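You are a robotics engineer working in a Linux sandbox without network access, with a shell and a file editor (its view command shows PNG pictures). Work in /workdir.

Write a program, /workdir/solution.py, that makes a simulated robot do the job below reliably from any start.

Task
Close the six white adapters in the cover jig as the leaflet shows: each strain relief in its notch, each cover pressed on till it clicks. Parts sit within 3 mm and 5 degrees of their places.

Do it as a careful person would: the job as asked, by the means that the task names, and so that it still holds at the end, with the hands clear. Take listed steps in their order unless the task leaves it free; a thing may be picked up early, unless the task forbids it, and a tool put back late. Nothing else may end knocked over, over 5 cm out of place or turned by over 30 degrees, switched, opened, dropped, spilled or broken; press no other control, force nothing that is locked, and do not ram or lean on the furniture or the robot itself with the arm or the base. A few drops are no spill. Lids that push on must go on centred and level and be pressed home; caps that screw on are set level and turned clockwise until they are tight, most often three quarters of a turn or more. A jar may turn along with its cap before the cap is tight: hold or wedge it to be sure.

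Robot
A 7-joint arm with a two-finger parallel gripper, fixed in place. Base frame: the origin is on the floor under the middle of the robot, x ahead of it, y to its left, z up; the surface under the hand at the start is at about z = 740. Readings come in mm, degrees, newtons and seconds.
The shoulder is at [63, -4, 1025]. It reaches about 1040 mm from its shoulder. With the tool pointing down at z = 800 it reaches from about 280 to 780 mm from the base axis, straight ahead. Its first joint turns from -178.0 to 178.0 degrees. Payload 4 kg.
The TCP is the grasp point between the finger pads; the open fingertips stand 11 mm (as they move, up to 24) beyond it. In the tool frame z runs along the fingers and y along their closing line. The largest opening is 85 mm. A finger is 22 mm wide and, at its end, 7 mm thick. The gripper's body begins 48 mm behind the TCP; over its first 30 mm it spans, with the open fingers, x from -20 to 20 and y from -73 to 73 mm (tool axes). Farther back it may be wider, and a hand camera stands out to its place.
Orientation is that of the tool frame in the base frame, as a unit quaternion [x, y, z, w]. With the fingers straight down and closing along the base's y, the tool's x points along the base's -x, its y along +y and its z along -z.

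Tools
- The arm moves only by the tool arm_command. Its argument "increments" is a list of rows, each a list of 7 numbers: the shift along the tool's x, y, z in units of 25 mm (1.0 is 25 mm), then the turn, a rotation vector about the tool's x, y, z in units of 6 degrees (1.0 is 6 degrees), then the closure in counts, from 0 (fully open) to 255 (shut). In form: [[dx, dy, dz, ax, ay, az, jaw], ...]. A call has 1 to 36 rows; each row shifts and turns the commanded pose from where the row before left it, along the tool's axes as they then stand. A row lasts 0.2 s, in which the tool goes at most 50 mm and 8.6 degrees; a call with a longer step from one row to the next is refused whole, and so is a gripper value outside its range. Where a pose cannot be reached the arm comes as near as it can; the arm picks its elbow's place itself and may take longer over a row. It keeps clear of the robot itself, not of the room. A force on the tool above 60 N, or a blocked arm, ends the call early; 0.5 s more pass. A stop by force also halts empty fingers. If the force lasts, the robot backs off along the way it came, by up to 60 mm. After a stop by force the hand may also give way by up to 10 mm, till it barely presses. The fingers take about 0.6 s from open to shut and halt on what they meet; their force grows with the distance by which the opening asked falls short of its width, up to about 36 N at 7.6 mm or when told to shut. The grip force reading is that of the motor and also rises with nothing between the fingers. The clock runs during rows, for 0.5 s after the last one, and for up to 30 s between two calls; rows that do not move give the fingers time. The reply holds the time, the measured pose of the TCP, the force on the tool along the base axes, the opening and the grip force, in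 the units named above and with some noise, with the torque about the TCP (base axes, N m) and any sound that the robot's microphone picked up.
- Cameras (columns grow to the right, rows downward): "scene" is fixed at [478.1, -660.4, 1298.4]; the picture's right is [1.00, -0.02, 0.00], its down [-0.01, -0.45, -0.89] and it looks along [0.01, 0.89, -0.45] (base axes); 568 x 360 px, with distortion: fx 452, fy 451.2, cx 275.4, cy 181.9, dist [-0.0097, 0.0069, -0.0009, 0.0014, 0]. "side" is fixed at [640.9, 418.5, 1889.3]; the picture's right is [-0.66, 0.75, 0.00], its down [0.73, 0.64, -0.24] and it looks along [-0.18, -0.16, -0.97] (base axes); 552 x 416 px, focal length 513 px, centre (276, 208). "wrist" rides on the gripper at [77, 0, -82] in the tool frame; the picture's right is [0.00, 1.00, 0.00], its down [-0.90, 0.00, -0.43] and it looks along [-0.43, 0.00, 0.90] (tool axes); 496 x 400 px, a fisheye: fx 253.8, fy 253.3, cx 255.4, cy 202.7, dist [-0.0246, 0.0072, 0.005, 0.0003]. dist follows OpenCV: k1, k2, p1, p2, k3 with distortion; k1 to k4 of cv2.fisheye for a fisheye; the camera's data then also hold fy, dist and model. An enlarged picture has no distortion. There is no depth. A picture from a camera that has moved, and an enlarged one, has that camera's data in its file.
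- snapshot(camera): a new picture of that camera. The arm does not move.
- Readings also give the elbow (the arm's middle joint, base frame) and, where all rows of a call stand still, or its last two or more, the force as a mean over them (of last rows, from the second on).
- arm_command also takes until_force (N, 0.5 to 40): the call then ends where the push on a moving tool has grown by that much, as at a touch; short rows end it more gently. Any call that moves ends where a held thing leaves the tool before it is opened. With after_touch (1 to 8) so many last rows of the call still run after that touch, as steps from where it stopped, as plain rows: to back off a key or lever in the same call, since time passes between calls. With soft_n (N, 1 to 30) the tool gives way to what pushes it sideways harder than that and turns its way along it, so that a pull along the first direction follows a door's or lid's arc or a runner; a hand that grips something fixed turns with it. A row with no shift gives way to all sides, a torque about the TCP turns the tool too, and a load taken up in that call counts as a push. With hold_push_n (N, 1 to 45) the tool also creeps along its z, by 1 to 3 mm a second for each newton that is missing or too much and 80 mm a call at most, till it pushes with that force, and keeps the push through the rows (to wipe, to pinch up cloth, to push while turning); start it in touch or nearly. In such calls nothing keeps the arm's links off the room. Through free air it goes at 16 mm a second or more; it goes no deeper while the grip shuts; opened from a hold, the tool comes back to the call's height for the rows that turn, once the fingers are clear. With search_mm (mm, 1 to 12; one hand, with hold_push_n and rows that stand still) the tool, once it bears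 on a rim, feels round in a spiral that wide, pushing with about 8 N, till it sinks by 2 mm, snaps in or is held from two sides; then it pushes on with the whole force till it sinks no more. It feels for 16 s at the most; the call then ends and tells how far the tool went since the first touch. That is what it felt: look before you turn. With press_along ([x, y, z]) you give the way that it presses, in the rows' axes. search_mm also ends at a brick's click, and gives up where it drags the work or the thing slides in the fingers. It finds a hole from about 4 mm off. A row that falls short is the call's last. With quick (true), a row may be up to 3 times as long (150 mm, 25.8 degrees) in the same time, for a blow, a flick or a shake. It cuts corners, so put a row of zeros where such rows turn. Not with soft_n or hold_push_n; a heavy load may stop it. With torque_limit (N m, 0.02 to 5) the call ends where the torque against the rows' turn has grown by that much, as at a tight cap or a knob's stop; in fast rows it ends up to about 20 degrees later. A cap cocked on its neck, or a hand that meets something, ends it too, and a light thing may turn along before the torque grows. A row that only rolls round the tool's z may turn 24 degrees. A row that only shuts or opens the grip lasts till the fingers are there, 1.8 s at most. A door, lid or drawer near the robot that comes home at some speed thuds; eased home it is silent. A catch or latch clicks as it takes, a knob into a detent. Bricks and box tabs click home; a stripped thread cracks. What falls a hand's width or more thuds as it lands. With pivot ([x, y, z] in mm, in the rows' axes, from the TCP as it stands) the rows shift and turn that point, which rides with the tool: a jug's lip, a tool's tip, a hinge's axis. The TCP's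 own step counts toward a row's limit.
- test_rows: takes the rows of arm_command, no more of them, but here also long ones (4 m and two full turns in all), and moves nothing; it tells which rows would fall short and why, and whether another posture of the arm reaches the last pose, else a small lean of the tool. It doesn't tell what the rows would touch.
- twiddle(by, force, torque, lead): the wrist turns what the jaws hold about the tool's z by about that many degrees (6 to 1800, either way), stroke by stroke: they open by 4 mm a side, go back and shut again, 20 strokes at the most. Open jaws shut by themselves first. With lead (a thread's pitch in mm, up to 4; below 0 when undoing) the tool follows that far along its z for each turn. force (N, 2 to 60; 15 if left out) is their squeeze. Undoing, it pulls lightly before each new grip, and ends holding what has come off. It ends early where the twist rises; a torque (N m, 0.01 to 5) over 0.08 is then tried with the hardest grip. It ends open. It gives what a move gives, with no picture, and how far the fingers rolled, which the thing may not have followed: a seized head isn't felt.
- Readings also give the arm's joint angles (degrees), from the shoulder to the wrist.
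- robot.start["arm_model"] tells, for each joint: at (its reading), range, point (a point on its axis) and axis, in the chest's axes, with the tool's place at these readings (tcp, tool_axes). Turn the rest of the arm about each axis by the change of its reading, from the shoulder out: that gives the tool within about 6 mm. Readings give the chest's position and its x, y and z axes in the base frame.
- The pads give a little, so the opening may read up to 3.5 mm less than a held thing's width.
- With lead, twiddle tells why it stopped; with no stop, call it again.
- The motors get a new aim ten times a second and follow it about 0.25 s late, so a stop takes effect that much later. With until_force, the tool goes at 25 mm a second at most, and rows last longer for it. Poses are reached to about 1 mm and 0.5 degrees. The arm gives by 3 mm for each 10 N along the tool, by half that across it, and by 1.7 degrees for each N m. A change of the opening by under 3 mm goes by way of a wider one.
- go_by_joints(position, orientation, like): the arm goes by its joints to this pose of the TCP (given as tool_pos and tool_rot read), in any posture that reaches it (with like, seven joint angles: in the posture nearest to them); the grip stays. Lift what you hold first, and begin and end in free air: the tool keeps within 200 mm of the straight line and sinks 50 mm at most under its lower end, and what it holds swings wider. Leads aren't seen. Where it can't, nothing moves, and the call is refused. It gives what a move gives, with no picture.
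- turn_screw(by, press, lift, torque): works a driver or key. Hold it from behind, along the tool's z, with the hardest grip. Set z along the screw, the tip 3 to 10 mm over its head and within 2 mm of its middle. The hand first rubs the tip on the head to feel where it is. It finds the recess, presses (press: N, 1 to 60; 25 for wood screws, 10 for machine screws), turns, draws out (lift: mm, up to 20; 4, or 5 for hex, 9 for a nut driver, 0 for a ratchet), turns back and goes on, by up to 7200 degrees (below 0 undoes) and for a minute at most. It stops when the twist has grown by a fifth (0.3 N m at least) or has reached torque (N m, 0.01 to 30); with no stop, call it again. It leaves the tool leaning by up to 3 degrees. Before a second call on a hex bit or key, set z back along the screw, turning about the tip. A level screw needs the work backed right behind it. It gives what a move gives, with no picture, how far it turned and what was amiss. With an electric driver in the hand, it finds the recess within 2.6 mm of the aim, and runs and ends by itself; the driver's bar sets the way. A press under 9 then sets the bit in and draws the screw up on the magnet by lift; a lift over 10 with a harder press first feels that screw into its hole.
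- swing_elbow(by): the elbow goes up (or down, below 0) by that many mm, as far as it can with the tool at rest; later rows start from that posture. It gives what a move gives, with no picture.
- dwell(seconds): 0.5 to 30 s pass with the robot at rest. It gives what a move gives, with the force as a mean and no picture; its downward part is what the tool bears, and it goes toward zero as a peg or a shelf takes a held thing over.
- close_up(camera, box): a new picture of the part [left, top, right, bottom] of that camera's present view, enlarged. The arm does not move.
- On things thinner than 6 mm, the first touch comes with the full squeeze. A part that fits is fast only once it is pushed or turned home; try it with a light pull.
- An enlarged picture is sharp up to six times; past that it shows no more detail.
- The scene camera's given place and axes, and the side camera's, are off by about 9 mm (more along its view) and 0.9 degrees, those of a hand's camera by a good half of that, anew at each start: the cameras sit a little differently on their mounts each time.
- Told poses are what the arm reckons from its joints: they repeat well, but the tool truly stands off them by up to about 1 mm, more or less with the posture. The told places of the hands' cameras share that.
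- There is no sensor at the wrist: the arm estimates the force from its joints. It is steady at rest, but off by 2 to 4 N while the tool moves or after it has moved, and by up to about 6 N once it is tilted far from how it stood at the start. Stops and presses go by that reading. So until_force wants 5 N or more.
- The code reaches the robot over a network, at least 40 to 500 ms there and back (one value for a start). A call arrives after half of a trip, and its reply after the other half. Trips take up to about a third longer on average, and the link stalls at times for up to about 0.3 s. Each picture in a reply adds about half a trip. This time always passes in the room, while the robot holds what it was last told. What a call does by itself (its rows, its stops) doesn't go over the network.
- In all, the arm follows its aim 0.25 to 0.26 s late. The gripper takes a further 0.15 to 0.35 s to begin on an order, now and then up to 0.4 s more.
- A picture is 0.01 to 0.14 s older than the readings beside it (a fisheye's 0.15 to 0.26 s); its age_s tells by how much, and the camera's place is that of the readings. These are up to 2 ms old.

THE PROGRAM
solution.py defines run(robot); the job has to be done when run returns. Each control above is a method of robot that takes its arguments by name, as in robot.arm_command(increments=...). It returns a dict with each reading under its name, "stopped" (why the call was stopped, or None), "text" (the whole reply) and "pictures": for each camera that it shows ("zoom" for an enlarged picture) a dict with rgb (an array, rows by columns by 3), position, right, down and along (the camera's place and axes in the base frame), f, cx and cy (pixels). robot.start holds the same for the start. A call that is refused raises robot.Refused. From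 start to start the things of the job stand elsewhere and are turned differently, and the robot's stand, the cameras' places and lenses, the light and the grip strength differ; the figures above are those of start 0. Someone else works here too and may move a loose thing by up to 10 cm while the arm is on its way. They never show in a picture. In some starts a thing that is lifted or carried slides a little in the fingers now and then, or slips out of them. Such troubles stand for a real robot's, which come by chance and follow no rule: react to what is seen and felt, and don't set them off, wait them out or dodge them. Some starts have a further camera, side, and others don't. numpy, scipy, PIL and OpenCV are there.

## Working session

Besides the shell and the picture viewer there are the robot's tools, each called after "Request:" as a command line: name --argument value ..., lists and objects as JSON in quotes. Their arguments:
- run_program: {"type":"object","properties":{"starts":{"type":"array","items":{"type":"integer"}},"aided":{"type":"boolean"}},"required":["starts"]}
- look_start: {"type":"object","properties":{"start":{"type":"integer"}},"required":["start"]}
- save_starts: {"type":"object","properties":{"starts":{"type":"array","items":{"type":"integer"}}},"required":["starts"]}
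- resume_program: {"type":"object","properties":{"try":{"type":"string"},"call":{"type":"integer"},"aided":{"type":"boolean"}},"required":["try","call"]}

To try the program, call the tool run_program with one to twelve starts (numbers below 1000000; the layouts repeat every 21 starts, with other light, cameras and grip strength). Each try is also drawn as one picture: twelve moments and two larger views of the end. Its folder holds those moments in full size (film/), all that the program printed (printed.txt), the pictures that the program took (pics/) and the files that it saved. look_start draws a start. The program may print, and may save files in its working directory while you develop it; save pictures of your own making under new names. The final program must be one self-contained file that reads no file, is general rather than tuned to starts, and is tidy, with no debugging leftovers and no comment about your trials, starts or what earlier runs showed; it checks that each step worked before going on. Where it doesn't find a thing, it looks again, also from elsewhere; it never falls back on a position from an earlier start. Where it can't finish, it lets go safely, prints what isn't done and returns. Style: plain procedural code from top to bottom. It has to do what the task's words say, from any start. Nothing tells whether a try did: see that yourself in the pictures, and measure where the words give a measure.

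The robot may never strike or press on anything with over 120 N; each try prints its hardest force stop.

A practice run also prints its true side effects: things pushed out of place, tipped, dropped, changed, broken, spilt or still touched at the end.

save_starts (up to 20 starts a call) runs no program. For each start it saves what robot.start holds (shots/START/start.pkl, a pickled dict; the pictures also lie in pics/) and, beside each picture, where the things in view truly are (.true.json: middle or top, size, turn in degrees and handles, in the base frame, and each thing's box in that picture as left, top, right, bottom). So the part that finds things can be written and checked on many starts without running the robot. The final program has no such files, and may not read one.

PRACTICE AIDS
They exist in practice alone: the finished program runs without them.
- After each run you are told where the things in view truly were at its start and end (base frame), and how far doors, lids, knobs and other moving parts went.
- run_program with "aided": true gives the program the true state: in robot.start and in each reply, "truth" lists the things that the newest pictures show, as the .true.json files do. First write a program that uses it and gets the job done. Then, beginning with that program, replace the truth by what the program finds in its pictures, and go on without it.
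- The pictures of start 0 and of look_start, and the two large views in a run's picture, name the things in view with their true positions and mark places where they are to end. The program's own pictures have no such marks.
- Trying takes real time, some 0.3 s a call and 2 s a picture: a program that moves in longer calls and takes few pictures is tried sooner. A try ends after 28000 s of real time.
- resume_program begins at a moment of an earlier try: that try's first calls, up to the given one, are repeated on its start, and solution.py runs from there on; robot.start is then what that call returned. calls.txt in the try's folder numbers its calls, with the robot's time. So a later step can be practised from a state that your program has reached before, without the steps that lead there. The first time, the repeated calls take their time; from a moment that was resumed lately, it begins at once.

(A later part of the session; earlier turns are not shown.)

```bash
cd /workdir; ls; ls src my; wc -l src/main.py; sed -n 1,420p src/main.py
```

```text
__pycache__
dev
last.sh
my
pics
runs
shots
solution.py
src
start0
sum.sh
tile.py
my:
a.png
b.png
ba.pkl
disc.pkl
disc.py
ed.py
gauges.pkl
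hand.py
lab.py
leaf.py
leaf2.py
m_scene0.png
m_scene1.png
m_side0.png
m_side1.png
m_wrist0.png
m_wrist1.png
mkg.py
multi.py
pick.py
plan.py
plandbg.py
plansim.py
rel.py
rim.py
side.pkl
t0.py
t1.py
t5.py
t6.py
t7.py
t8.py
tab.py
tagged.py
tags.py
tpose.py
views.py
wirepics.py
wires.py
wires2.py
wires3.py

src:
gauge.py
harness.py
main.py
main_v1.py
main_v2.py
main_v3.py
main_v4.py
x1.py
x2.py
x3.py
x4.py
x5.py
x6.py
x7.py
x8.py
x9.py
xlib.py
1244 src/main.py
"""Close the six adapters in the cover jig: first all strain reliefs, then all covers.

Lengths are in mm, angles in degrees. A pose is [x, y, z, heading, tilt, roll].
Poses are reckoned in the jig's frame: its origin is the middle of the plate's top,
x points toward the leaflet, y to the left and z up. Each part has its x toward the
end that faces the leaflet when it is fitted. The hand has its origin at the TCP,
x toward its camera and z toward the wrist; a tilt leans the fingertips forward.
"""
import functools
import itertools
import re

import cv2
import numpy as np
from scipy.optimize import least_squares
from scipy.spatial.transform import Rotation

# The jig and what stands round it.
TABLE_IN_BASE = 740.0
TABLE = -8.0
PITCH = 86.0
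LEAFLET_WIDTH, LEAFLET_HEIGHT, LEAFLET_LEAN = 420.0, 297.0, 20.0

# An adapter, from the middle of its foot. The bright capacitor tops serve as marks.
TRANSFORMER = np.array([-9.5, 2.7, 32.0])
MARKS = np.array([[-34.62, 10.55, 25.4], [-36.04, -1.7, 25.4], [23, 22, 21.3], [10, 22, 21.3]])
MARK_RADII = (4.25, 4.25, 2.3, 2.3)
RELIEF_SEAT = np.array([-51.0, -16.3, 17.4, 0, 0, 0])
COVER_SEAT = np.array([0.0, 0.0, 37.7, 0, 0, 0])

# A strain relief, from the middle of its groove: places along it and its half widths there.
RELIEF_OUTLINE = ((-17.6, -16.7, -5.5, -5.4, -3.9, -3.85, -2.4, -1.2, 1.2, 2.4, 3.85),
                  (2.1, 2.5, 3.7, 4.2, 4.2, 4.85, 4.85, 2.8, 2.8, 4.85, 4.85))
FLANGE = 4.85

# Its way from beside the wall over it into the notch. The lead keeps any bend it is given,
# and would hold the relief askew if it were lifted any higher.
RELIEF_HOP = np.array([[-7, 0, 8.5, 0, 0, 0], [0, 0, 8.5, 0, 0, 0]], float)

# How far it is turned past square to take out a heading, a tilt or a roll.
OVERBEND = np.array([0, 0, 0, 5.0, 14.0, 16.0])

# A cover, from the middle of its top. Boxes are (back, front, half width).
COVER_LENGTH, COVER_WIDTH, COVER_HEIGHT = 104.0, 58.0, 19.0
LABEL = (-11.0, 39.0, 18.0)
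BARCODE = (-8.0, 0.0, 14.5)
COVER_SPREAD = 62.0
CARRY_HEIGHT = 80.0

# The arm and the hand.
SHOULDER_IN_BASE = np.array([60.0, 0.0, 1025.0])
UPPER_ARM, FOREARM, HAND_LENGTH = 420.8, 314.4, 309.5
FLIP = np.array([0.0, 0, 0, 0, 0, 180])
JAW_OPEN, JAW_COVER, JAW_RELIEF, JAW_SHUT = 0, 20, 195, 255
COVER_OPENING = 79.0
TILTS = (0, 8, 16, 22, 28, 33, 38, 43, 48)

state = {}


class Setback(Exception):
    """A step did not go as it should."""


# ---------------------------------------------------------------- poses

def make(x=0.0, y=0.0, z=0.0, heading=0.0, tilt=0.0, roll=0.0):
    return np.array([x, y, z, heading, tilt, roll], float)


def wrap(angle):
    return (angle + 180.0) % 360.0 - 180.0


def axes(pose):
    angles = (pose[..., 3:] * [1, -1, 1]).reshape(-1, 3)
    return Rotation.from_euler("ZYX", angles, degrees=True).as_matrix().reshape(pose.shape[:-1] + (3, 3))


def pose_from(position, matrix):
    angles = Rotation.from_matrix(matrix.reshape(-1, 3, 3)).as_euler("ZYX", degrees=True)
    return np.concatenate([position, angles.reshape(np.shape(position)) * [1, -1, 1]], -1)


def join(outer, inner):
    """The pose of something that has the pose inner within the frame outer."""
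    matrix = axes(outer)
    return pose_from(outer[..., :3] + (matrix @ inner[..., :3, None])[..., 0], matrix @ axes(inner))


def inverse(pose):
    matrix = axes(pose).T
    return pose_from(-matrix @ pose[:3], matrix)


def within(frame, pose):
    return join(inverse(frame), pose)


def placed(pose, points):
    return pose[:3] + np.asarray(points, float) @ axes(pose).T


def raised(pose, by):
    return pose + make(z=by)


def at_height(pose, z):
    return raised(pose, z - pose[2])


def apart(a, b):
    return np.hypot(a[0] - b[0], a[1] - b[1])


def lean(pose):
    return np.degrees(np.arccos(np.clip(axes(pose)[2, 2], -1, 1)))


def shoulder():
    return placed(inverse(state["jig"]), SHOULDER_IN_BASE)


def azimuth(pose):
    x, y, _ = shoulder()
    return np.degrees(np.arctan2(pose[1] - y, pose[0] - x))


def between(start, goal, step=40.0, swing=7.5):
    """Poses after start up to goal, turning the way that keeps the wrist off its stop."""
    start, goal = start.copy(), goal.copy()
    for pose in (start, goal):
        pose[3] = azimuth(pose) + wrap(pose[3] - azimuth(pose))
    change = goal - start
    count = max(1, np.linalg.norm(change[:3]) / step, np.linalg.norm(change[3:]) / swing)
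    return start + np.linspace(0, 1, int(np.ceil(count)) + 1)[1:, None] * change


# ---------------------------------------------------------------- room for the arm

def tip_reach(opening):
    """How far the fingertips stand beyond the TCP."""
    return np.sqrt(57.5 ** 2 - (opening / 2 - 5.6) ** 2) - 33.0


def hand_balls(opening, held=None):
    """The hand, and a cover held at that pose, as balls (x, y, z, radius)."""
    tip, half = -tip_reach(opening), opening / 2
    balls = [(0, 0, 65, 25), (80, 0, 88, 28), (0, 0, HAND_LENGTH, 55)]
    balls += [(0, 0, z, 42) for z in range(115, 270, 35)]
    for side in (-1, 1):
        balls += [(x, side * (half + 3.5), tip + z, 4) for x in (-8, 0, 8) for z in (4, 12)]
        balls += [(0, side * (half + 5), tip + 30, 13), (0, side * (half + 14), tip + 55, 17),
                  (0, side * 50, 63, 23), (-44, side * 8, 72, 16), (55, side * 20, 143, 32)]
    if held is not None:
        corners = [(x, y, -9.5) for x in (-44, 0, 44) for y in (-21, 21)]
        balls += [(*point, 10) for point in placed(held, corners)]
    return np.array(balls, float)


def obstacles(covers=()):
    """What stands on the table, as boxes (pose of the middle, half sizes)."""
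    boxes = [(make(-11, 0, -4), (86, 263, 4)), (make(state["wall"] + 100, 0, 0), (100, 2000, 2000))]
    for adapter in state["adapters"]:
        boxes += [(raised(adapter, 19), (52, 29, 19)), (raised(adapter, 5), (60, 39, 5))]
    behind = make(100, 0, LEAFLET_HEIGHT / 2 - 50)
    boxes.append((join(state["leaflet"], behind), (100, state["leaflet width"] / 2, LEAFLET_HEIGHT / 2 + 50)))
    for cover in covers:
        boxes.append((join(cover, make(z=-COVER_HEIGHT / 2)), (COVER_LENGTH / 2, COVER_WIDTH / 2, COVER_HEIGHT / 2)))
    return boxes


def distance_to(boxes, points):
    nearest = np.full(points.shape[:-1], np.inf)
    for pose, half in boxes:
        beyond = np.abs((points - pose[:3]) @ axes(pose)) - half
        distance = np.linalg.norm(np.maximum(beyond, 0), axis=-1) + np.minimum(beyond.max(-1), 0)
        nearest = np.minimum(nearest, distance)
    return nearest


def angle_about(axis, start, end):
    return np.degrees(np.arctan2((np.cross(start, end) * axis).sum(-1), (start * end).sum(-1)))


def slack(poses, balls, boxes):
    """For each hand pose the least margin of reach, wrist joints and clearance; below 0 it won't do."""
    matrix = axes(poses)
    wrist = poses[:, :3] + HAND_LENGTH * matrix[:, :, 2]
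    out = wrist - shoulder()
    span = np.linalg.norm(out, axis=1)
    out /= span[:, None]
    hinge = np.cross([0, 0, 1], out)
    hinge /= np.linalg.norm(hinge, axis=1)[:, None]
    bend = np.arccos(np.clip((FOREARM ** 2 + span ** 2 - UPPER_ARM ** 2) / (2 * FOREARM * span), -1, 1))
    forearm = np.cos(bend)[:, None] * out + np.sin(bend)[:, None] * np.cross(hinge, out)
    fingers = -matrix[:, :, 2]
    wrist_hinge = np.cross(forearm, fingers)
    wrist_bend = np.degrees(np.arccos(np.clip((forearm * fingers).sum(1), -1, 1)))
    margins = [UPPER_ARM + FOREARM - 10 - span, span - 270, wrist_bend - 12, 112 - wrist_bend,
               150 - np.abs(angle_about(forearm, hinge, wrist_hinge)),
               160 - np.abs(angle_about(fingers, wrist_hinge, matrix[:, :, 1]))]
    centres = poses[:, None, :3] + balls[:, :3] @ matrix.transpose(0, 2, 1)
    arm = wrist[:, None] - np.array([60, 120, 180])[:, None] * forearm[:, None]
    margins += [(distance_to(boxes, centres) - balls[:, 3] - 4).min(1), (distance_to(boxes, arm) - 55).min(1),
                (centres[..., 2] - balls[:, 3] - TABLE - 1).min(1)]
    return np.min(margins, 0)


def route(start, goal, covers=(), opening=85.0, held=None):
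    """Waypoints that go up, across and down to goal, and the least margin on the way across."""
    first, last = (at_height(pose, max(pose[2], CARRY_HEIGHT)) for pose in (start, goal))
    detours = [[]]
    for height in sorted({first[2], last[2]}, reverse=True):
        level = [at_height(first, height), at_height(last, height)]
        detours.append(level)
        for back, tilt in itertools.product((0, -70), (90, 30, 15, 0) if held is None else (90,)):
            drawn_in = [make(min(p[0], back), *p[1:4], min(p[4], tilt), p[5]) for p in level]
            detours += [drawn_in[:1], drawn_in[1:], drawn_in]
        for back, out in ((0, 70), (-50, 70), (-50, 0)):
            aside = [p + make(back, out * np.sign(p[1])) for p in level]
            detours += [aside[:1], aside[1:], aside]
    balls, boxes = hand_balls(opening, held), obstacles(covers)
    best = None
    for detour in detours:
        way = [first, *detour, last]
        margin = slack(np.vstack([between(a, b, 20.0) for a, b in zip(way, way[1:])]), balls, boxes).min()
        if best is None or margin > best[1] + 1:
            best = way + [goal], margin
        if margin >= 0:
            break
    return best


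# ---------------------------------------------------------------- moving

def note(reply):
    """Keep the newest readings, and whether the latch under the hand was heard to take or to spring open."""
    before = state["hand"]
    if "tool_pos" in reply:
        tool = pose_from(reply["tool_pos"], Rotation.from_quat(reply["tool_rot"]).as_matrix())
        state["hand"] = join(tool, FLIP)
        state["opening"] = reply["grip_width"]
    heard = " ".join(line for line in reply["text"].splitlines() if line.startswith("heard"))
    for sound in re.findall("snap|click|pop", heard):
        distances = [apart(adapter, hand()) for adapter in state["adapters"]]
        if min(distances, default=np.inf) < 80 and apart(before, state["hand"]) < 20:
            (state["closed"].discard if sound == "pop" else state["closed"].add)(int(np.argmin(distances)))
    return reply


def hand():
    return within(state["jig"], state["hand"])


def move(goals, step=40.0, still=1, force=None):
    """Go through the goals in straight lines. Returns why the arm stopped early, or None."""
    rows, here = [], hand()
    for goal in goals:
        if np.abs(within(here, goal)).max() < 0.2:
            continue
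        for pose in between(here, goal, step):
            change = within(join(here, FLIP), join(pose, FLIP))
            spin = Rotation.from_matrix(axes(change)).as_rotvec(degrees=True)
            rows.append([*(change[:3] / 25), *(spin / 6)])
            here = pose
        rows.append([0] * 6)
    rows = [[*map(float, row), state["jaw"]] for row in rows + [[0] * 6] * still]
    guard = {} if force is None else {"until_force": force}
    for first in range(0, len(rows), 36):
        reply = note(state["robot"].arm_command(increments=rows[first:first + 36], **guard))
        if reply["stopped"]:
            if state["jaw"] == JAW_SHUT and "left the tool" in reply["stopped"]:
                grip(JAW_RELIEF if state["opening"] < 20 else JAW_COVER)
            return reply["stopped"]
    return None


def go(goals, step=40.0, force=None):
    """A move that has to arrive."""
    stopped = move(goals, step, force=force)
    if not stopped and np.linalg.norm(hand()[:3] - goals[-1][:3]) > 8:
        stopped = move(goals[-1:], step, force=force)
    if np.linalg.norm(hand()[:3] - goals[-1][:3]) > (2 if stopped else 8) or "left the tool" in (stopped or ""):
        raise Setback(f"the hand did not get where it should ({stopped})")


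def travel(goal, held=None):
    opening = np.interp(state["jaw"], (JAW_OPEN, JAW_RELIEF, JAW_SHUT), (85, 20, 0)) if held is None else COVER_WIDTH
    way, margin = route(hand(), goal, state["loose covers"], opening, held)
    if margin < -12:
        raise Setback("there is no free way for the hand")
    go(way, 40.0 if held is None else 30.0)


def sink(goal, heights):
    """Come down to goal by way of these heights over it; each stage takes out the last one's error."""
    for height in heights:
        go([raised(goal, height)], 4.0, force=9)


def press(goal, force, step=1.5):
    """Go down toward goal and past it till the hand pushes that hard. Returns its height over goal."""
    beyond = raised(goal, -0.6 * force - 3)
    stopped = move([beyond], step, still=0, force=force)
    reached = hand()
    if not stopped:
        move([raised(reached, reached[2] - beyond[2])], 4.0)
    return reached[2] - goal[2]


def grip(jaw):
    state["jaw"] = jaw
    move([], still=2)


def holding():
    return state["jaw"] == JAW_SHUT and state["opening"] > 3


def rise():
    go([at_height(hand(), max(hand()[2] + 10, CARRY_HEIGHT + 10))], 20.0)


def take_posture(pose):
    """Go by the joints to pose, elbow up and wrist untwisted."""
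    robot = state["robot"]
    tool = join(join(state["jig"], pose), FLIP)
    aim = {"position": tool[:3].tolist(), "orientation": Rotation.from_matrix(axes(tool)).as_quat().tolist()}
    try:
        note(robot.go_by_joints(like=[float(wrap(azimuth(pose) + state["jig"][3])), 10, 0, 95, 0, 75, 0], **aim))
    except robot.Refused:
        go([pose])


def let_go():
    """Set down whatever is held, a cover where it was taken, then open the fingers and lift the hand."""
    if holding() and state["opening"] > 20:
        place, held = state["taken"]
        way, margin = route(hand(), raised(place, 25), state["loose covers"], COVER_WIDTH, held)
        move(way if margin > -12 else [], 30.0)
    if holding():
        move([at_height(hand(), TABLE)], 3.0, still=0, force=7)
        grip(JAW_COVER if state["opening"] > 20 else JAW_RELIEF)
    rise()


# ---------------------------------------------------------------- seeing

def view_of(picture):
    matrix = np.column_stack([picture["right"], picture["down"], picture["along"]])
    return dict(picture, told=pose_from(picture["position"], matrix))


def snapshot():
    return view_of(note(state["robot"].snapshot(camera="wrist"))["pictures"]["wrist"])


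def close_up(centre, radius):
    """An enlarged wrist picture of the place within radius of centre."""
    wide = dict(state["wrist"], told=join(state["hand"], state["eye"]))
    rim = project(wide, centre[:3] + radius * np.array([[1, 0, 0], [-1, 0, 0], [0, 1, 0], [0, -1, 0]]))
    half = int(np.clip(np.ptp(rim, axis=0).max() / 2, 41, 150))
    size = np.array(wide["rgb"].shape[1::-1])
    u, v = np.clip((rim.min(0) + rim.max(0)) / 2, half, size - half).astype(int).tolist()
    reply = state["robot"].close_up(camera="wrist", box=[u - half, v - half, u + half, v + half])
    return view_of(note(reply)["pictures"]["zoom"])


def camera(view, mount=None):
    return join(within(state["jig"], view["told"]), state["mount"] if mount is None else mount)


def project(view, points, mount=None):
    eye = camera(view, mount)
    x, y, z = np.moveaxis((points - eye[:3]) @ axes(eye), -1, 0)
    if view.get("model") == "fisheye":
        radius = np.maximum(np.hypot(x, y), 1e-9)
        angle = np.minimum(np.arctan2(radius, z), 1.6)
        scale = angle * np.polyval([*view["dist"][::-1], 1], angle ** 2) / radius
    else:
        scale = 1 / np.maximum(z, 1e-3)
    return np.stack([view["cx"] + view["f"] * x * scale, view["cy"] + view.get("fy", view["f"]) * y * scale], -1)


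def sample(image, pixels):
    pixels = np.clip(pixels, -9, 9999).astype(np.float32)
    return cv2.remap(image, pixels[..., 0], pixels[..., 1], cv2.INTER_LINEAR)


def grid(half_x, half_y, cell):
    """Points of a plane, x growing along the columns and y along the rows."""
    x, y = (np.arange(-int(half / cell), int(half / cell) + 1) * cell for half in (half_x, half_y))
    return np.stack(np.broadcast_arrays(x[None], y[:, None], 0.0), -1)


def whiteness(view):
    return view["rgb"].min(2).astype(np.float32)


def greyness(view):
    """Bright where there is no colour, in light and in shade alike."""
    rgb = cv2.GaussianBlur(view["rgb"].astype(np.float32), (0, 0), 0.8) + 6
    return np.clip(255 - 800 * np.abs(np.log(rgb[..., 1] / rgb[..., 0])), 0, 255)


def likeness(patch, template):
    """Correlation of template with patch; a faint checker keeps blank parts from scoring."""
    checker = (np.indices(patch.shape).sum(0) % 2 * 12).astype(np.float32)
    return cv2.matchTemplate(patch + checker, template.astype(np.float32), cv2.TM_CCOEFF_NORMED)


def vertex(before, peak, after):
    return 0.5 * (before - after) / np.minimum(before - 2 * peak + after, -1e-9)


def search(view, image, template, cell, pose, reach, headings=(0,), least=0.4):
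    """Where template shows in the plane of pose, within reach of it: (score, pose), best first."""
    half = np.array(template.shape[::-1]) // 2
    size = reach + cell * (np.hypot(*half) + 1)
```

```bash
cd /workdir; sed -n 420,830p src/main.py
```

```text
    size = reach + cell * (np.hypot(*half) + 1)
    patch = sample(image, project(view, placed(pose, grid(size, size, cell))))
    middle = patch.shape[0] // 2
    hits = []
    for heading in headings:
        spin = cv2.getRotationMatrix2D((middle, middle), float(heading), 1)
        score = likeness(cv2.warpAffine(patch, spin, patch.shape), template)
        peaks = (score == cv2.dilate(score, np.ones((9, 9)))) & (score > least)
        for v, u in np.argwhere(peaks[1:-1, 1:-1]) + 1:
            shift = ([u + vertex(*score[v, u - 1:u + 2]), v + vertex(*score[v - 1:v + 2, u])] + half - middle) * cell
            if np.hypot(*shift) <= reach:
                hits.append((float(score[v, u]), heading, shift))
    found = []
    for score, heading, shift in sorted(hits, key=lambda hit: -hit[0])[:400]:
        hit = join(join(pose, make(heading=heading)), make(*shift))
        if all(apart(hit, other) > cell * half.min() * 1.5 for _, other in found):
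            found.append((score, hit))
    return found


def camera_over(pose, height):
    """The hand pose that puts the camera at that height straight over pose."""
    eye = join(state["eye"], state["mount"])
    return join(make(*pose[:2], height, pose[3]), make(*-eye[:3]))


# ---------------------------------------------------------------- the jig

def colours(view, points):
    return np.moveaxis(sample(view["rgb"], project(view, points)).astype(np.float32), -1, 0)


def longest_row(centres):
    best = []
    for pair in itertools.permutations(centres, 2):
        row = list(pair)
        if abs(apart(*pair) - PITCH) > 14:
            continue
        while len(row) < 6:
            expected = row[-1] + (row[-1] - row[0]) / (len(row) - 1)
            nearest = min(centres, key=lambda centre: apart(centre, expected))
            if apart(nearest, expected) > 14:
                break
            row.append(nearest)
        best = max(best, row, key=len)
    return np.array(best)


def transformer_row(view):
    """The longest evenly spaced row of yellow transformers in the picture, as points of the base frame."""
    cell = 3.0
    points = grid(1000, 1000, cell) + [0, 0, TABLE_IN_BASE - TABLE + TRANSFORMER[2]]
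    red, green, blue = colours(view, placed(inverse(state["jig"]), points))
    yellowness = cv2.GaussianBlur(np.minimum(red, green) - blue - np.abs(red - green), (0, 0), 1.3)
    rows = []
    for level in (50, 35, 24, 16):
        yellow = cv2.morphologyEx((yellowness > level).astype(np.uint8), cv2.MORPH_OPEN, np.ones((6, 6), np.uint8))
        _, _, stats, centres = cv2.connectedComponentsWithStats(yellow)
        areas = stats[:, cv2.CC_STAT_AREA] * cell ** 2
        rows.append(longest_row(points[0, 0, :2] + centres[(areas > 600) & (areas < 3500)] * cell))
    return max(rows, key=len)


def set_jig(row, height):
    """Lay the jig's frame on a row of transformers; the leads are on the robot's side."""
    middle, along = row.mean(0), row[-1] - row[0]
    ahead = np.array([along[1], -along[0]])
    ahead *= np.sign(ahead @ (middle - SHOULDER_IN_BASE[:2]))
    state["jig"] = join(make(*middle, height, np.degrees(np.arctan2(ahead[1], ahead[0]))), make(*-TRANSFORMER[:2]))
    state["adapters"] = [make(y=PITCH * (2.5 - index)) for index in range(6)]


def lookout(direction):
    """A high hand pose near the robot, in that direction from its shoulder."""
    return join(make(*(shoulder() + [0, 0, 35]), direction), make(380))


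def find_jig():
    """Find the whole row of adapters and return the picture from above that shows it."""
    plate = TABLE_IN_BASE - TABLE
    rows = [transformer_row(view_of(picture)) for picture in state["robot"].start["pictures"].values()]
    row = max(rows, key=len)
    go([np.r_[lookout(azimuth(hand()))[:3], hand()[3:]]])
    for direction in (azimuth(row.mean(0)) if len(row) else 0, 0, 50, -50, 100, -100):
        state["jig"] = make()
        take_posture(lookout(direction))
        if len(row) < 3:
            row = transformer_row(snapshot())
        for _ in range(3):
            if len(row) < 3:
                break
            set_jig(row, plate)
            go([make(-70, 0, 230, 0, 22)])
            view = snapshot()
            row = transformer_row(view)
            if len(row) == 6:
                set_jig(row, plate)
                return view
        row = []
    raise Setback("the jig with its six adapters was not found")


def find_leaflet(view):
    """Fit the leaflet's lower outline; if it doesn't show, keep a wide place free for it."""
    half = LEAFLET_WIDTH / 2
    edges = [((0, y, 0), (0, 0, 4)) for y in np.linspace(-half + 8, half - 8, 16)]
    edges += [((0, side * half, z), (0, -side * 4, 0)) for side in (-1, 1) for z in np.linspace(8, 110, 8)]
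    points, inward = np.array(edges, float).transpose(1, 0, 2)
    poses = np.array([make(x, y, TABLE, heading, -LEAFLET_LEAN) for x in range(81, 170, 3)
                      for y in range(-140, 141, 4) for heading in np.arange(-9, 9.1, 1.5)])
    image, turned = whiteness(view), axes(poses).transpose(0, 2, 1)
    inside, outside = (sample(image, project(view, poses[:, None, :3] + (points + way * inward) @ turned))
                       for way in (1, -1))
    contrast = ((inside - outside) / (inside + outside + 20)).mean(1)
    if contrast.max() > 0.2:
        state["leaflet"], state["leaflet width"] = poses[contrast.argmax()], LEAFLET_WIDTH + 10


def find_marks(view, adapter, reach):
    """The pixels of the capacitor tops of an adapter that stands within reach of that pose, or None."""
    image, cell = whiteness(view), 0.2
    found = []
    for mark, radius in zip(MARKS, MARK_RADII):
        disc = np.clip((radius - np.linalg.norm(grid(radius + 1.2, radius + 1.2, cell), axis=-1)) / 0.4, -1, 1)
        found.append([hit[:3] for _, hit in search(view, image, disc, cell, join(adapter, make(*mark)), reach, least=0.8)])
    expected = placed(adapter, MARKS)[:, :2] @ [1, 1j]
    for choice in map(np.array, itertools.product(*found)):
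        seen = choice[:, :2] @ [1, 1j]
        scale, shift = np.polyfit(expected, seen, 1)
        if abs(scale - 1) < 0.2 and np.abs(scale * expected + shift - seen).max() < 1.2:
            return project(view, choice)
    return None


def fit_adapter(sightings, adapter, mount=None):
    """Fit the adapter's pose to the marks seen, and the camera's mount too if one is given."""
    def misfit(values):
        points, tried = placed(make(*values[:4]), MARKS), None if mount is None else values[4:]
        errors = [(project(view, points, tried) - marks).ravel() * 160 / view["f"] for view, marks in sightings]
        return np.concatenate(errors + ([] if mount is None else [tried / [80, 80, 80, 8, 8, 8]]))

    fit = least_squares(misfit, np.r_[adapter[:4], [] if mount is None else mount], loss="soft_l1", f_scale=0.2)
    return make(*fit.x[:4]), fit.x[4:], np.sqrt(np.mean(fit.fun ** 2))


def calibrate_camera():
    """Look at one adapter from all round to learn how the camera sits. Returns the plate's height."""
    adapter, sightings, state["mount"] = state["adapters"][2], [], make()
    centre = make(*MARKS.mean(0))
    # Heading, tilt and roll of the hand, how far back from its axis the camera looks, and how far away it is.
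    for heading, tilt, roll, back, distance in (
            (0, 0, 0, 5, 230), (0, 0, 0, 25, 160), (0, 0, 22, 15, 170), (80, 0, 0, 5, 160), (80, 24, 0, 25, 170),
            (0, 0, 0, 0, 140), (-80, 24, 0, 25, 170), (-80, 0, 0, 5, 160), (0, 0, -22, 15, 170)):
        target = join(adapter, centre)
        sight = join(make(*state["eye"][:3]), make(-distance * np.sin(np.radians(back)), 0, -distance * np.cos(np.radians(back))))
        pose = join(make(*target[:3], heading, tilt, roll), inverse(sight))
        if route(hand(), pose)[1] < 0:
            continue
        go([pose])
        view = close_up(target, 55 if sightings else 70)
        marks = find_marks(view, adapter, 20)
        if marks is not None:
            sightings.append((view, marks))
            adapter, state["mount"], error = fit_adapter(sightings, adapter, state["mount"])
    if len(sightings) < 6 or error > 0.3:
        raise Setback("the hand camera could not be calibrated")
    return state["jig"][2] + adapter[2]


def measure_adapter(index):
    for aside, height in ((0, 175), (25, 200), (-25, 230)):
        adapter = state["adapters"][index]
        centre = join(adapter, make(*MARKS.mean(0)))
        travel(camera_over(join(centre, make(10, aside)), height))
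        view = close_up(centre, 50)
        marks = find_marks(view, adapter, 9)
        if marks is not None:
            adapter, _, error = fit_adapter([(view, marks)], adapter)
            if error < 0.25 and abs(adapter[2]) < 3:
                state["adapters"][index] = adapter
                return adapter
    raise Setback(f"adapter {index + 1} was not found in its place")


def survey_jig():
    overview = find_jig()
    height = calibrate_camera()
    row = transformer_row(overview)
    if len(row) == 6:
        set_jig(row, height)
    find_leaflet(overview)


# ---------------------------------------------------------------- strain reliefs

def relief_template(cell, middle, length):
    """The silhouette of that stretch of a relief, seen from above."""
    x, y, _ = np.moveaxis(grid(length / 2, 7.5, cell), -1, 0)
    half = np.interp(x + middle, *RELIEF_OUTLINE, left=1.4, right=-1)
    return cv2.GaussianBlur(np.clip((half - np.abs(y)) / cell + 0.5, 0, 1), (0, 0), 0.2 / cell)


def match_relief(view, pose, reach, swing, middle, length):
    """(score, pose) of the relief that shows best near pose."""
    image, score, pose = greyness(view), 0.0, join(pose, make(middle))
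    for cell, step in ((0.4, 4.0), (0.125, 0.5)):
        hits = search(view, image, relief_template(cell, middle, length), cell, pose, reach,
                      np.arange(-swing, swing + 0.1, step))
        if not hits:
            return 0.0, pose
        (score, pose), reach, swing = hits[0], 1.5, 5
    return score, join(pose, make(-middle))


def relief_edges(view, seat):
    """Places along a seated relief's outer part, and its middle and half width there against the brown plate."""
    cell = 0.08
    points = grid(9, 11, cell) + [-10.5, 0, 0]
    red, green, _ = colours(view, placed(seat, points))
    redness = cv2.GaussianBlur((red - green) / (red + green + 10), (0, 0), 1.2)
    white, brown = np.percentile(redness, (10, 60))
    share = np.clip(5 - 6 * (redness - white) / max(brown - white, 0.01), 0, 1)
    _, labels, stats, _ = cv2.connectedComponentsWithStats((share > 0.05).astype(np.uint8))
    stats[0, cv2.CC_STAT_AREA] = 0
    share *= labels == stats[:, cv2.CC_STAT_AREA].argmax()
    return points[0, :, 0], (share * points[..., 1]).sum(0) / np.maximum(share.sum(0), 1), share.sum(0) * cell / 2


def gauge_relief(adapter):
    """How a relief at the notch stands off its seat, from a look from either side; None if it isn't there."""
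    seat = join(adapter, RELIEF_SEAT)
    lines, slopes, spans, places = [], [], [], []
    for aside in (50, -50):
        travel(camera_over(join(seat, make(-3, aside)), 150))
        view = close_up(join(seat, make(-8)), 18)
        x, middle, half = relief_edges(view, seat)
        ribs, flange = (x > -16) & (x < -6), (x > -6) & (x < -2)
        if abs(half[ribs].mean() - 3.3) > 0.6:
            return None
        eye = within(seat, camera(view))
        slopes.append(eye[1] / eye[2])
        lines.append(np.polyfit(x[ribs], middle[ribs], 1))
        spans.append(np.percentile((middle + half)[flange], 85) - np.percentile((middle - half)[flange], 15))
        places.append(x[flange][cv2.GaussianBlur(half, (0, 0), 5).ravel()[flange].argmax()] + 3.25)
    (heading, y), (tilt, z) = np.linalg.solve(np.c_[[1, 1], np.negative(slopes)], lines)
    roll = (spans[0] - spans[1]) / (2 * FLANGE * (2 - slopes[0] + slopes[1]))
    return make(np.mean(places), y, z, *np.degrees([heading, tilt, roll]))


def find_relief(adapter):
    """The pose of this adapter's relief, and whether it is at the notch rather than on the plate."""
    seat = join(adapter, RELIEF_SEAT)
    lying = at_height(join(seat, make(-18)), adapter[2] + FLANGE)
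    for ahead, aside, radius in ((0, 0, 28), (-8, 18, 48), (-8, -18, 48), (-35, 0, 60)):
        travel(camera_over(join(lying, make(ahead, aside)), 170))
        view = close_up(join(lying, make(ahead)), radius)
        score, relief = match_relief(view, seat, 3.5, 16, -10, 15)
        other, loose = match_relief(view, lying, min(radius, 42), 180, -6, 24)
        if score > 0.8 and score > other - 0.05:
            return relief, True
        if other > 0.78:
            return loose, False
    raise Setback("a strain relief was not found")


def wire_on_wall(adapter):
    """Whether the red wire lies over the right wall, where the cover would pinch it."""
    travel(camera_over(join(adapter, make(-50, -27)), 160))
    centre = make(-36, -9, 20)
    points = placed(centre, grid(17, 21, 0.2))
    red, green, _ = colours(close_up(join(adapter, centre), 25), placed(adapter, points))
    beyond = np.abs(points[..., :2]) - [COVER_LENGTH / 2 - 7, COVER_WIDTH / 2 - 7]
    depth = 7 - np.linalg.norm(np.maximum(beyond, 0), axis=-1)
    wall = (depth > 0.8) & (depth < 3) & (points[..., 1] < RELIEF_SEAT[1] - 4)
    return (wall & (green + 10 < 0.52 * (red + 10))).sum() > 50


def tuck_wire(adapter):
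    """Sweep the wire in over the right wall with shut fingertips."""
    start, end = (join(adapter, make(-35.5, y, 21 + tip_reach(0))) for y in (-44, -22))
    state["jaw"] = JAW_SHUT
    travel(raised(start, 28))
    sink(start, (8, 0))
    move([end], 2.0, force=9)
    rise()


def sits_rightly(error, limit):
    angle = np.degrees(Rotation.from_matrix(axes(error)).magnitude())
    return angle < limit and np.hypot(*error[1:3]) < 2


def pick_relief(relief):
    """Take a relief by the sides of its outer flange. Returns its pose in the hand."""
    grasp = join(relief, make(-13.4, 0, tip_reach(2 * FLANGE) - 2.8))
    state["jaw"] = JAW_RELIEF
    behind = join(grasp, make(-2.5))
    travel(raised(behind, 34))
    sink(behind, (10, 4))
    sink(grasp, (2, 0))
    held = within(hand(), relief) * [1, 0, 1, 0, 0, 0]
    grip(JAW_SHUT)
    if not 6.5 < state["opening"] < 11.5:
        grip(JAW_RELIEF)
        raise Setback("the fingers missed a strain relief")
    return held


def feed_path(relief):
    """A relief's way from the plate to just over its notch, reckoned from its seat.

    It first goes low to the wall, to the right of the notch. That feeds the wire through
    the notch, so that it arches to the left inside, clear of the walls. A relief that lay
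    turned to the right is turned that way once more on top, to ease the set of its lead.
    """
    eased = RELIEF_HOP[1] + make(heading=-6 if relief[3] < 0 else 0)
    return np.vstack([make(-20, -12, -8), make(-7.5, -8.5, -7), RELIEF_HOP, eased, RELIEF_HOP[1]])


def seat_relief(relief, adapter):
    """Bring a relief from the plate into its notch, feeling for the place where the wall enters its groove."""
    seat = join(adapter, RELIEF_SEAT)
    held = pick_relief(relief)
    way = join(join(seat, feed_path(within(seat, relief))), inverse(held))
    go([raised(hand(), 3), way[0]], 4.0)
    go(way[1:], 2.0)
    if not holding():
        raise Setback("a strain relief slipped out of the fingers")
    for ahead in (0, -1, 1, -2, 2):
        goal = join(join(seat, make(ahead)), inverse(held))
        go([raised(goal, 6)], 2.0)
        if press(goal, 7, 0.7) < 1.3:
            break
    grip(JAW_RELIEF)
    rise()


def square_relief(adapter, error):
    """Take a seated relief by its flange and turn it past square and back, so that its lead takes a new set."""
    seat = join(adapter, RELIEF_SEAT)
    past = -np.sign(error) * OVERBEND * (np.abs(error) > 2.5)
    lean_back = max(0, error[4] - past[4]) if past[4] else 0
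    held = pick_relief(join(seat, make(np.clip(error[0], 0, 0.7), error[1], error[2] if past[4] else 0, tilt=lean_back)))
    square = make(tilt=lean_back - error[4] if past[4] else 0)
    go([join(join(seat, turn), inverse(held)) for turn in (square + past, square)], 2.0)
    grip(JAW_RELIEF)
    rise()


def straighten_relief(index, limit):
    """Square a seated relief till it is within limit degrees of its place. Returns what is left of its error."""
    adapter = state["adapters"][index]
    for tries_left in (4, 3, 2, 1, 0):
        error = gauge_relief(adapter)
        if error is None:
            raise Setback(f"the strain relief of adapter {index + 1} is not in its notch")
        if not tries_left or sits_rightly(error, limit):
            return error
        square_relief(adapter, error)


def fit_relief(index):
    """Seat this adapter's relief so that its cover can go on."""
    state["relief tries"][index] += 1
    adapter = measure_adapter(index)
    relief, at_notch = find_relief(adapter)
    if not at_notch:
        seat_relief(relief, adapter)
    for tucks_left in (3, 2, 1, 0):
        error = straighten_relief(index, 6)
        if not tucks_left or not wire_on_wall(adapter):
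            break
        tuck_wire(adapter)
    if not sits_rightly(error, 9):
        raise Setback(f"the strain relief of adapter {index + 1} stays askew in its notch")
    state["reliefs fitted"].add(index)


# ---------------------------------------------------------------- finding covers

def cover_template(cell):
    x, y, _ = np.moveaxis(grid(COVER_LENGTH / 2 + 6, COVER_WIDTH / 2 + 6, cell), -1, 0)
    template = np.full(x.shape, 0.25)
    for (back, front, half), shade in (((-52, 52, 29), 1.0), (LABEL, 0.55), (BARCODE, 0.75)):
        template[(x >= back) & (x <= front) & (np.abs(y) <= half)] = shade
    return cv2.GaussianBlur(template, (0, 0), 0.8)


def fit_label(view, cover, free):
    """Fit the first so many values of a cover's pose to its label's edges; None if they aren't there."""
    back, front, half = LABEL
    edges = [((x, side * half, 0), (0, side, 0)) for side in (-1, 1) for x in np.linspace(back + 2, front - 2, 20)]
    edges += [((x, y, 0), (side, 0, 0)) for x, side in ((back, -1), (front, 1)) for y in np.linspace(2 - half, half - 2, 15)]
    points, outward = np.array(edges, float).transpose(1, 0, 2)
    image, cover = np.log(whiteness(view) + 15), cover.copy()
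    for span in (3.0, 2.0, 1.0):
        offsets = np.linspace(-span, span, 41)
        lines = project(view, placed(cover, points[:, None] + offsets[:, None] * outward[:, None]))
        slope = cv2.GaussianBlur(np.gradient(sample(image, lines), axis=1), (0, 1), 2.5)
        each, best = np.arange(len(points)), slope[:, 1:-1].argmax(1) + 1
        step = (lines[:, -1] - lines[:, 0]) / 40
        seen = lines[each, best] + step * np.clip(vertex(*(slope[each, best + k] for k in (-1, 0, 1))), -1, 1)[:, None]
        along = project(view, placed(cover, points + np.cross(outward, [0, 0, 1]))) - lines[:, 20]
        normal = along[:, ::-1] * [1, -1] / (along ** 2).sum(1)[:, None]

        def misfit(values):
            return ((project(view, placed(np.r_[values, cover[free:]], points)) - seen) * normal).sum(1)

        fit = least_squares(misfit, cover[:free], loss="cauchy", f_scale=span / 8)
        cover[:free] = fit.x
    rise_across = slope.sum(1)
```

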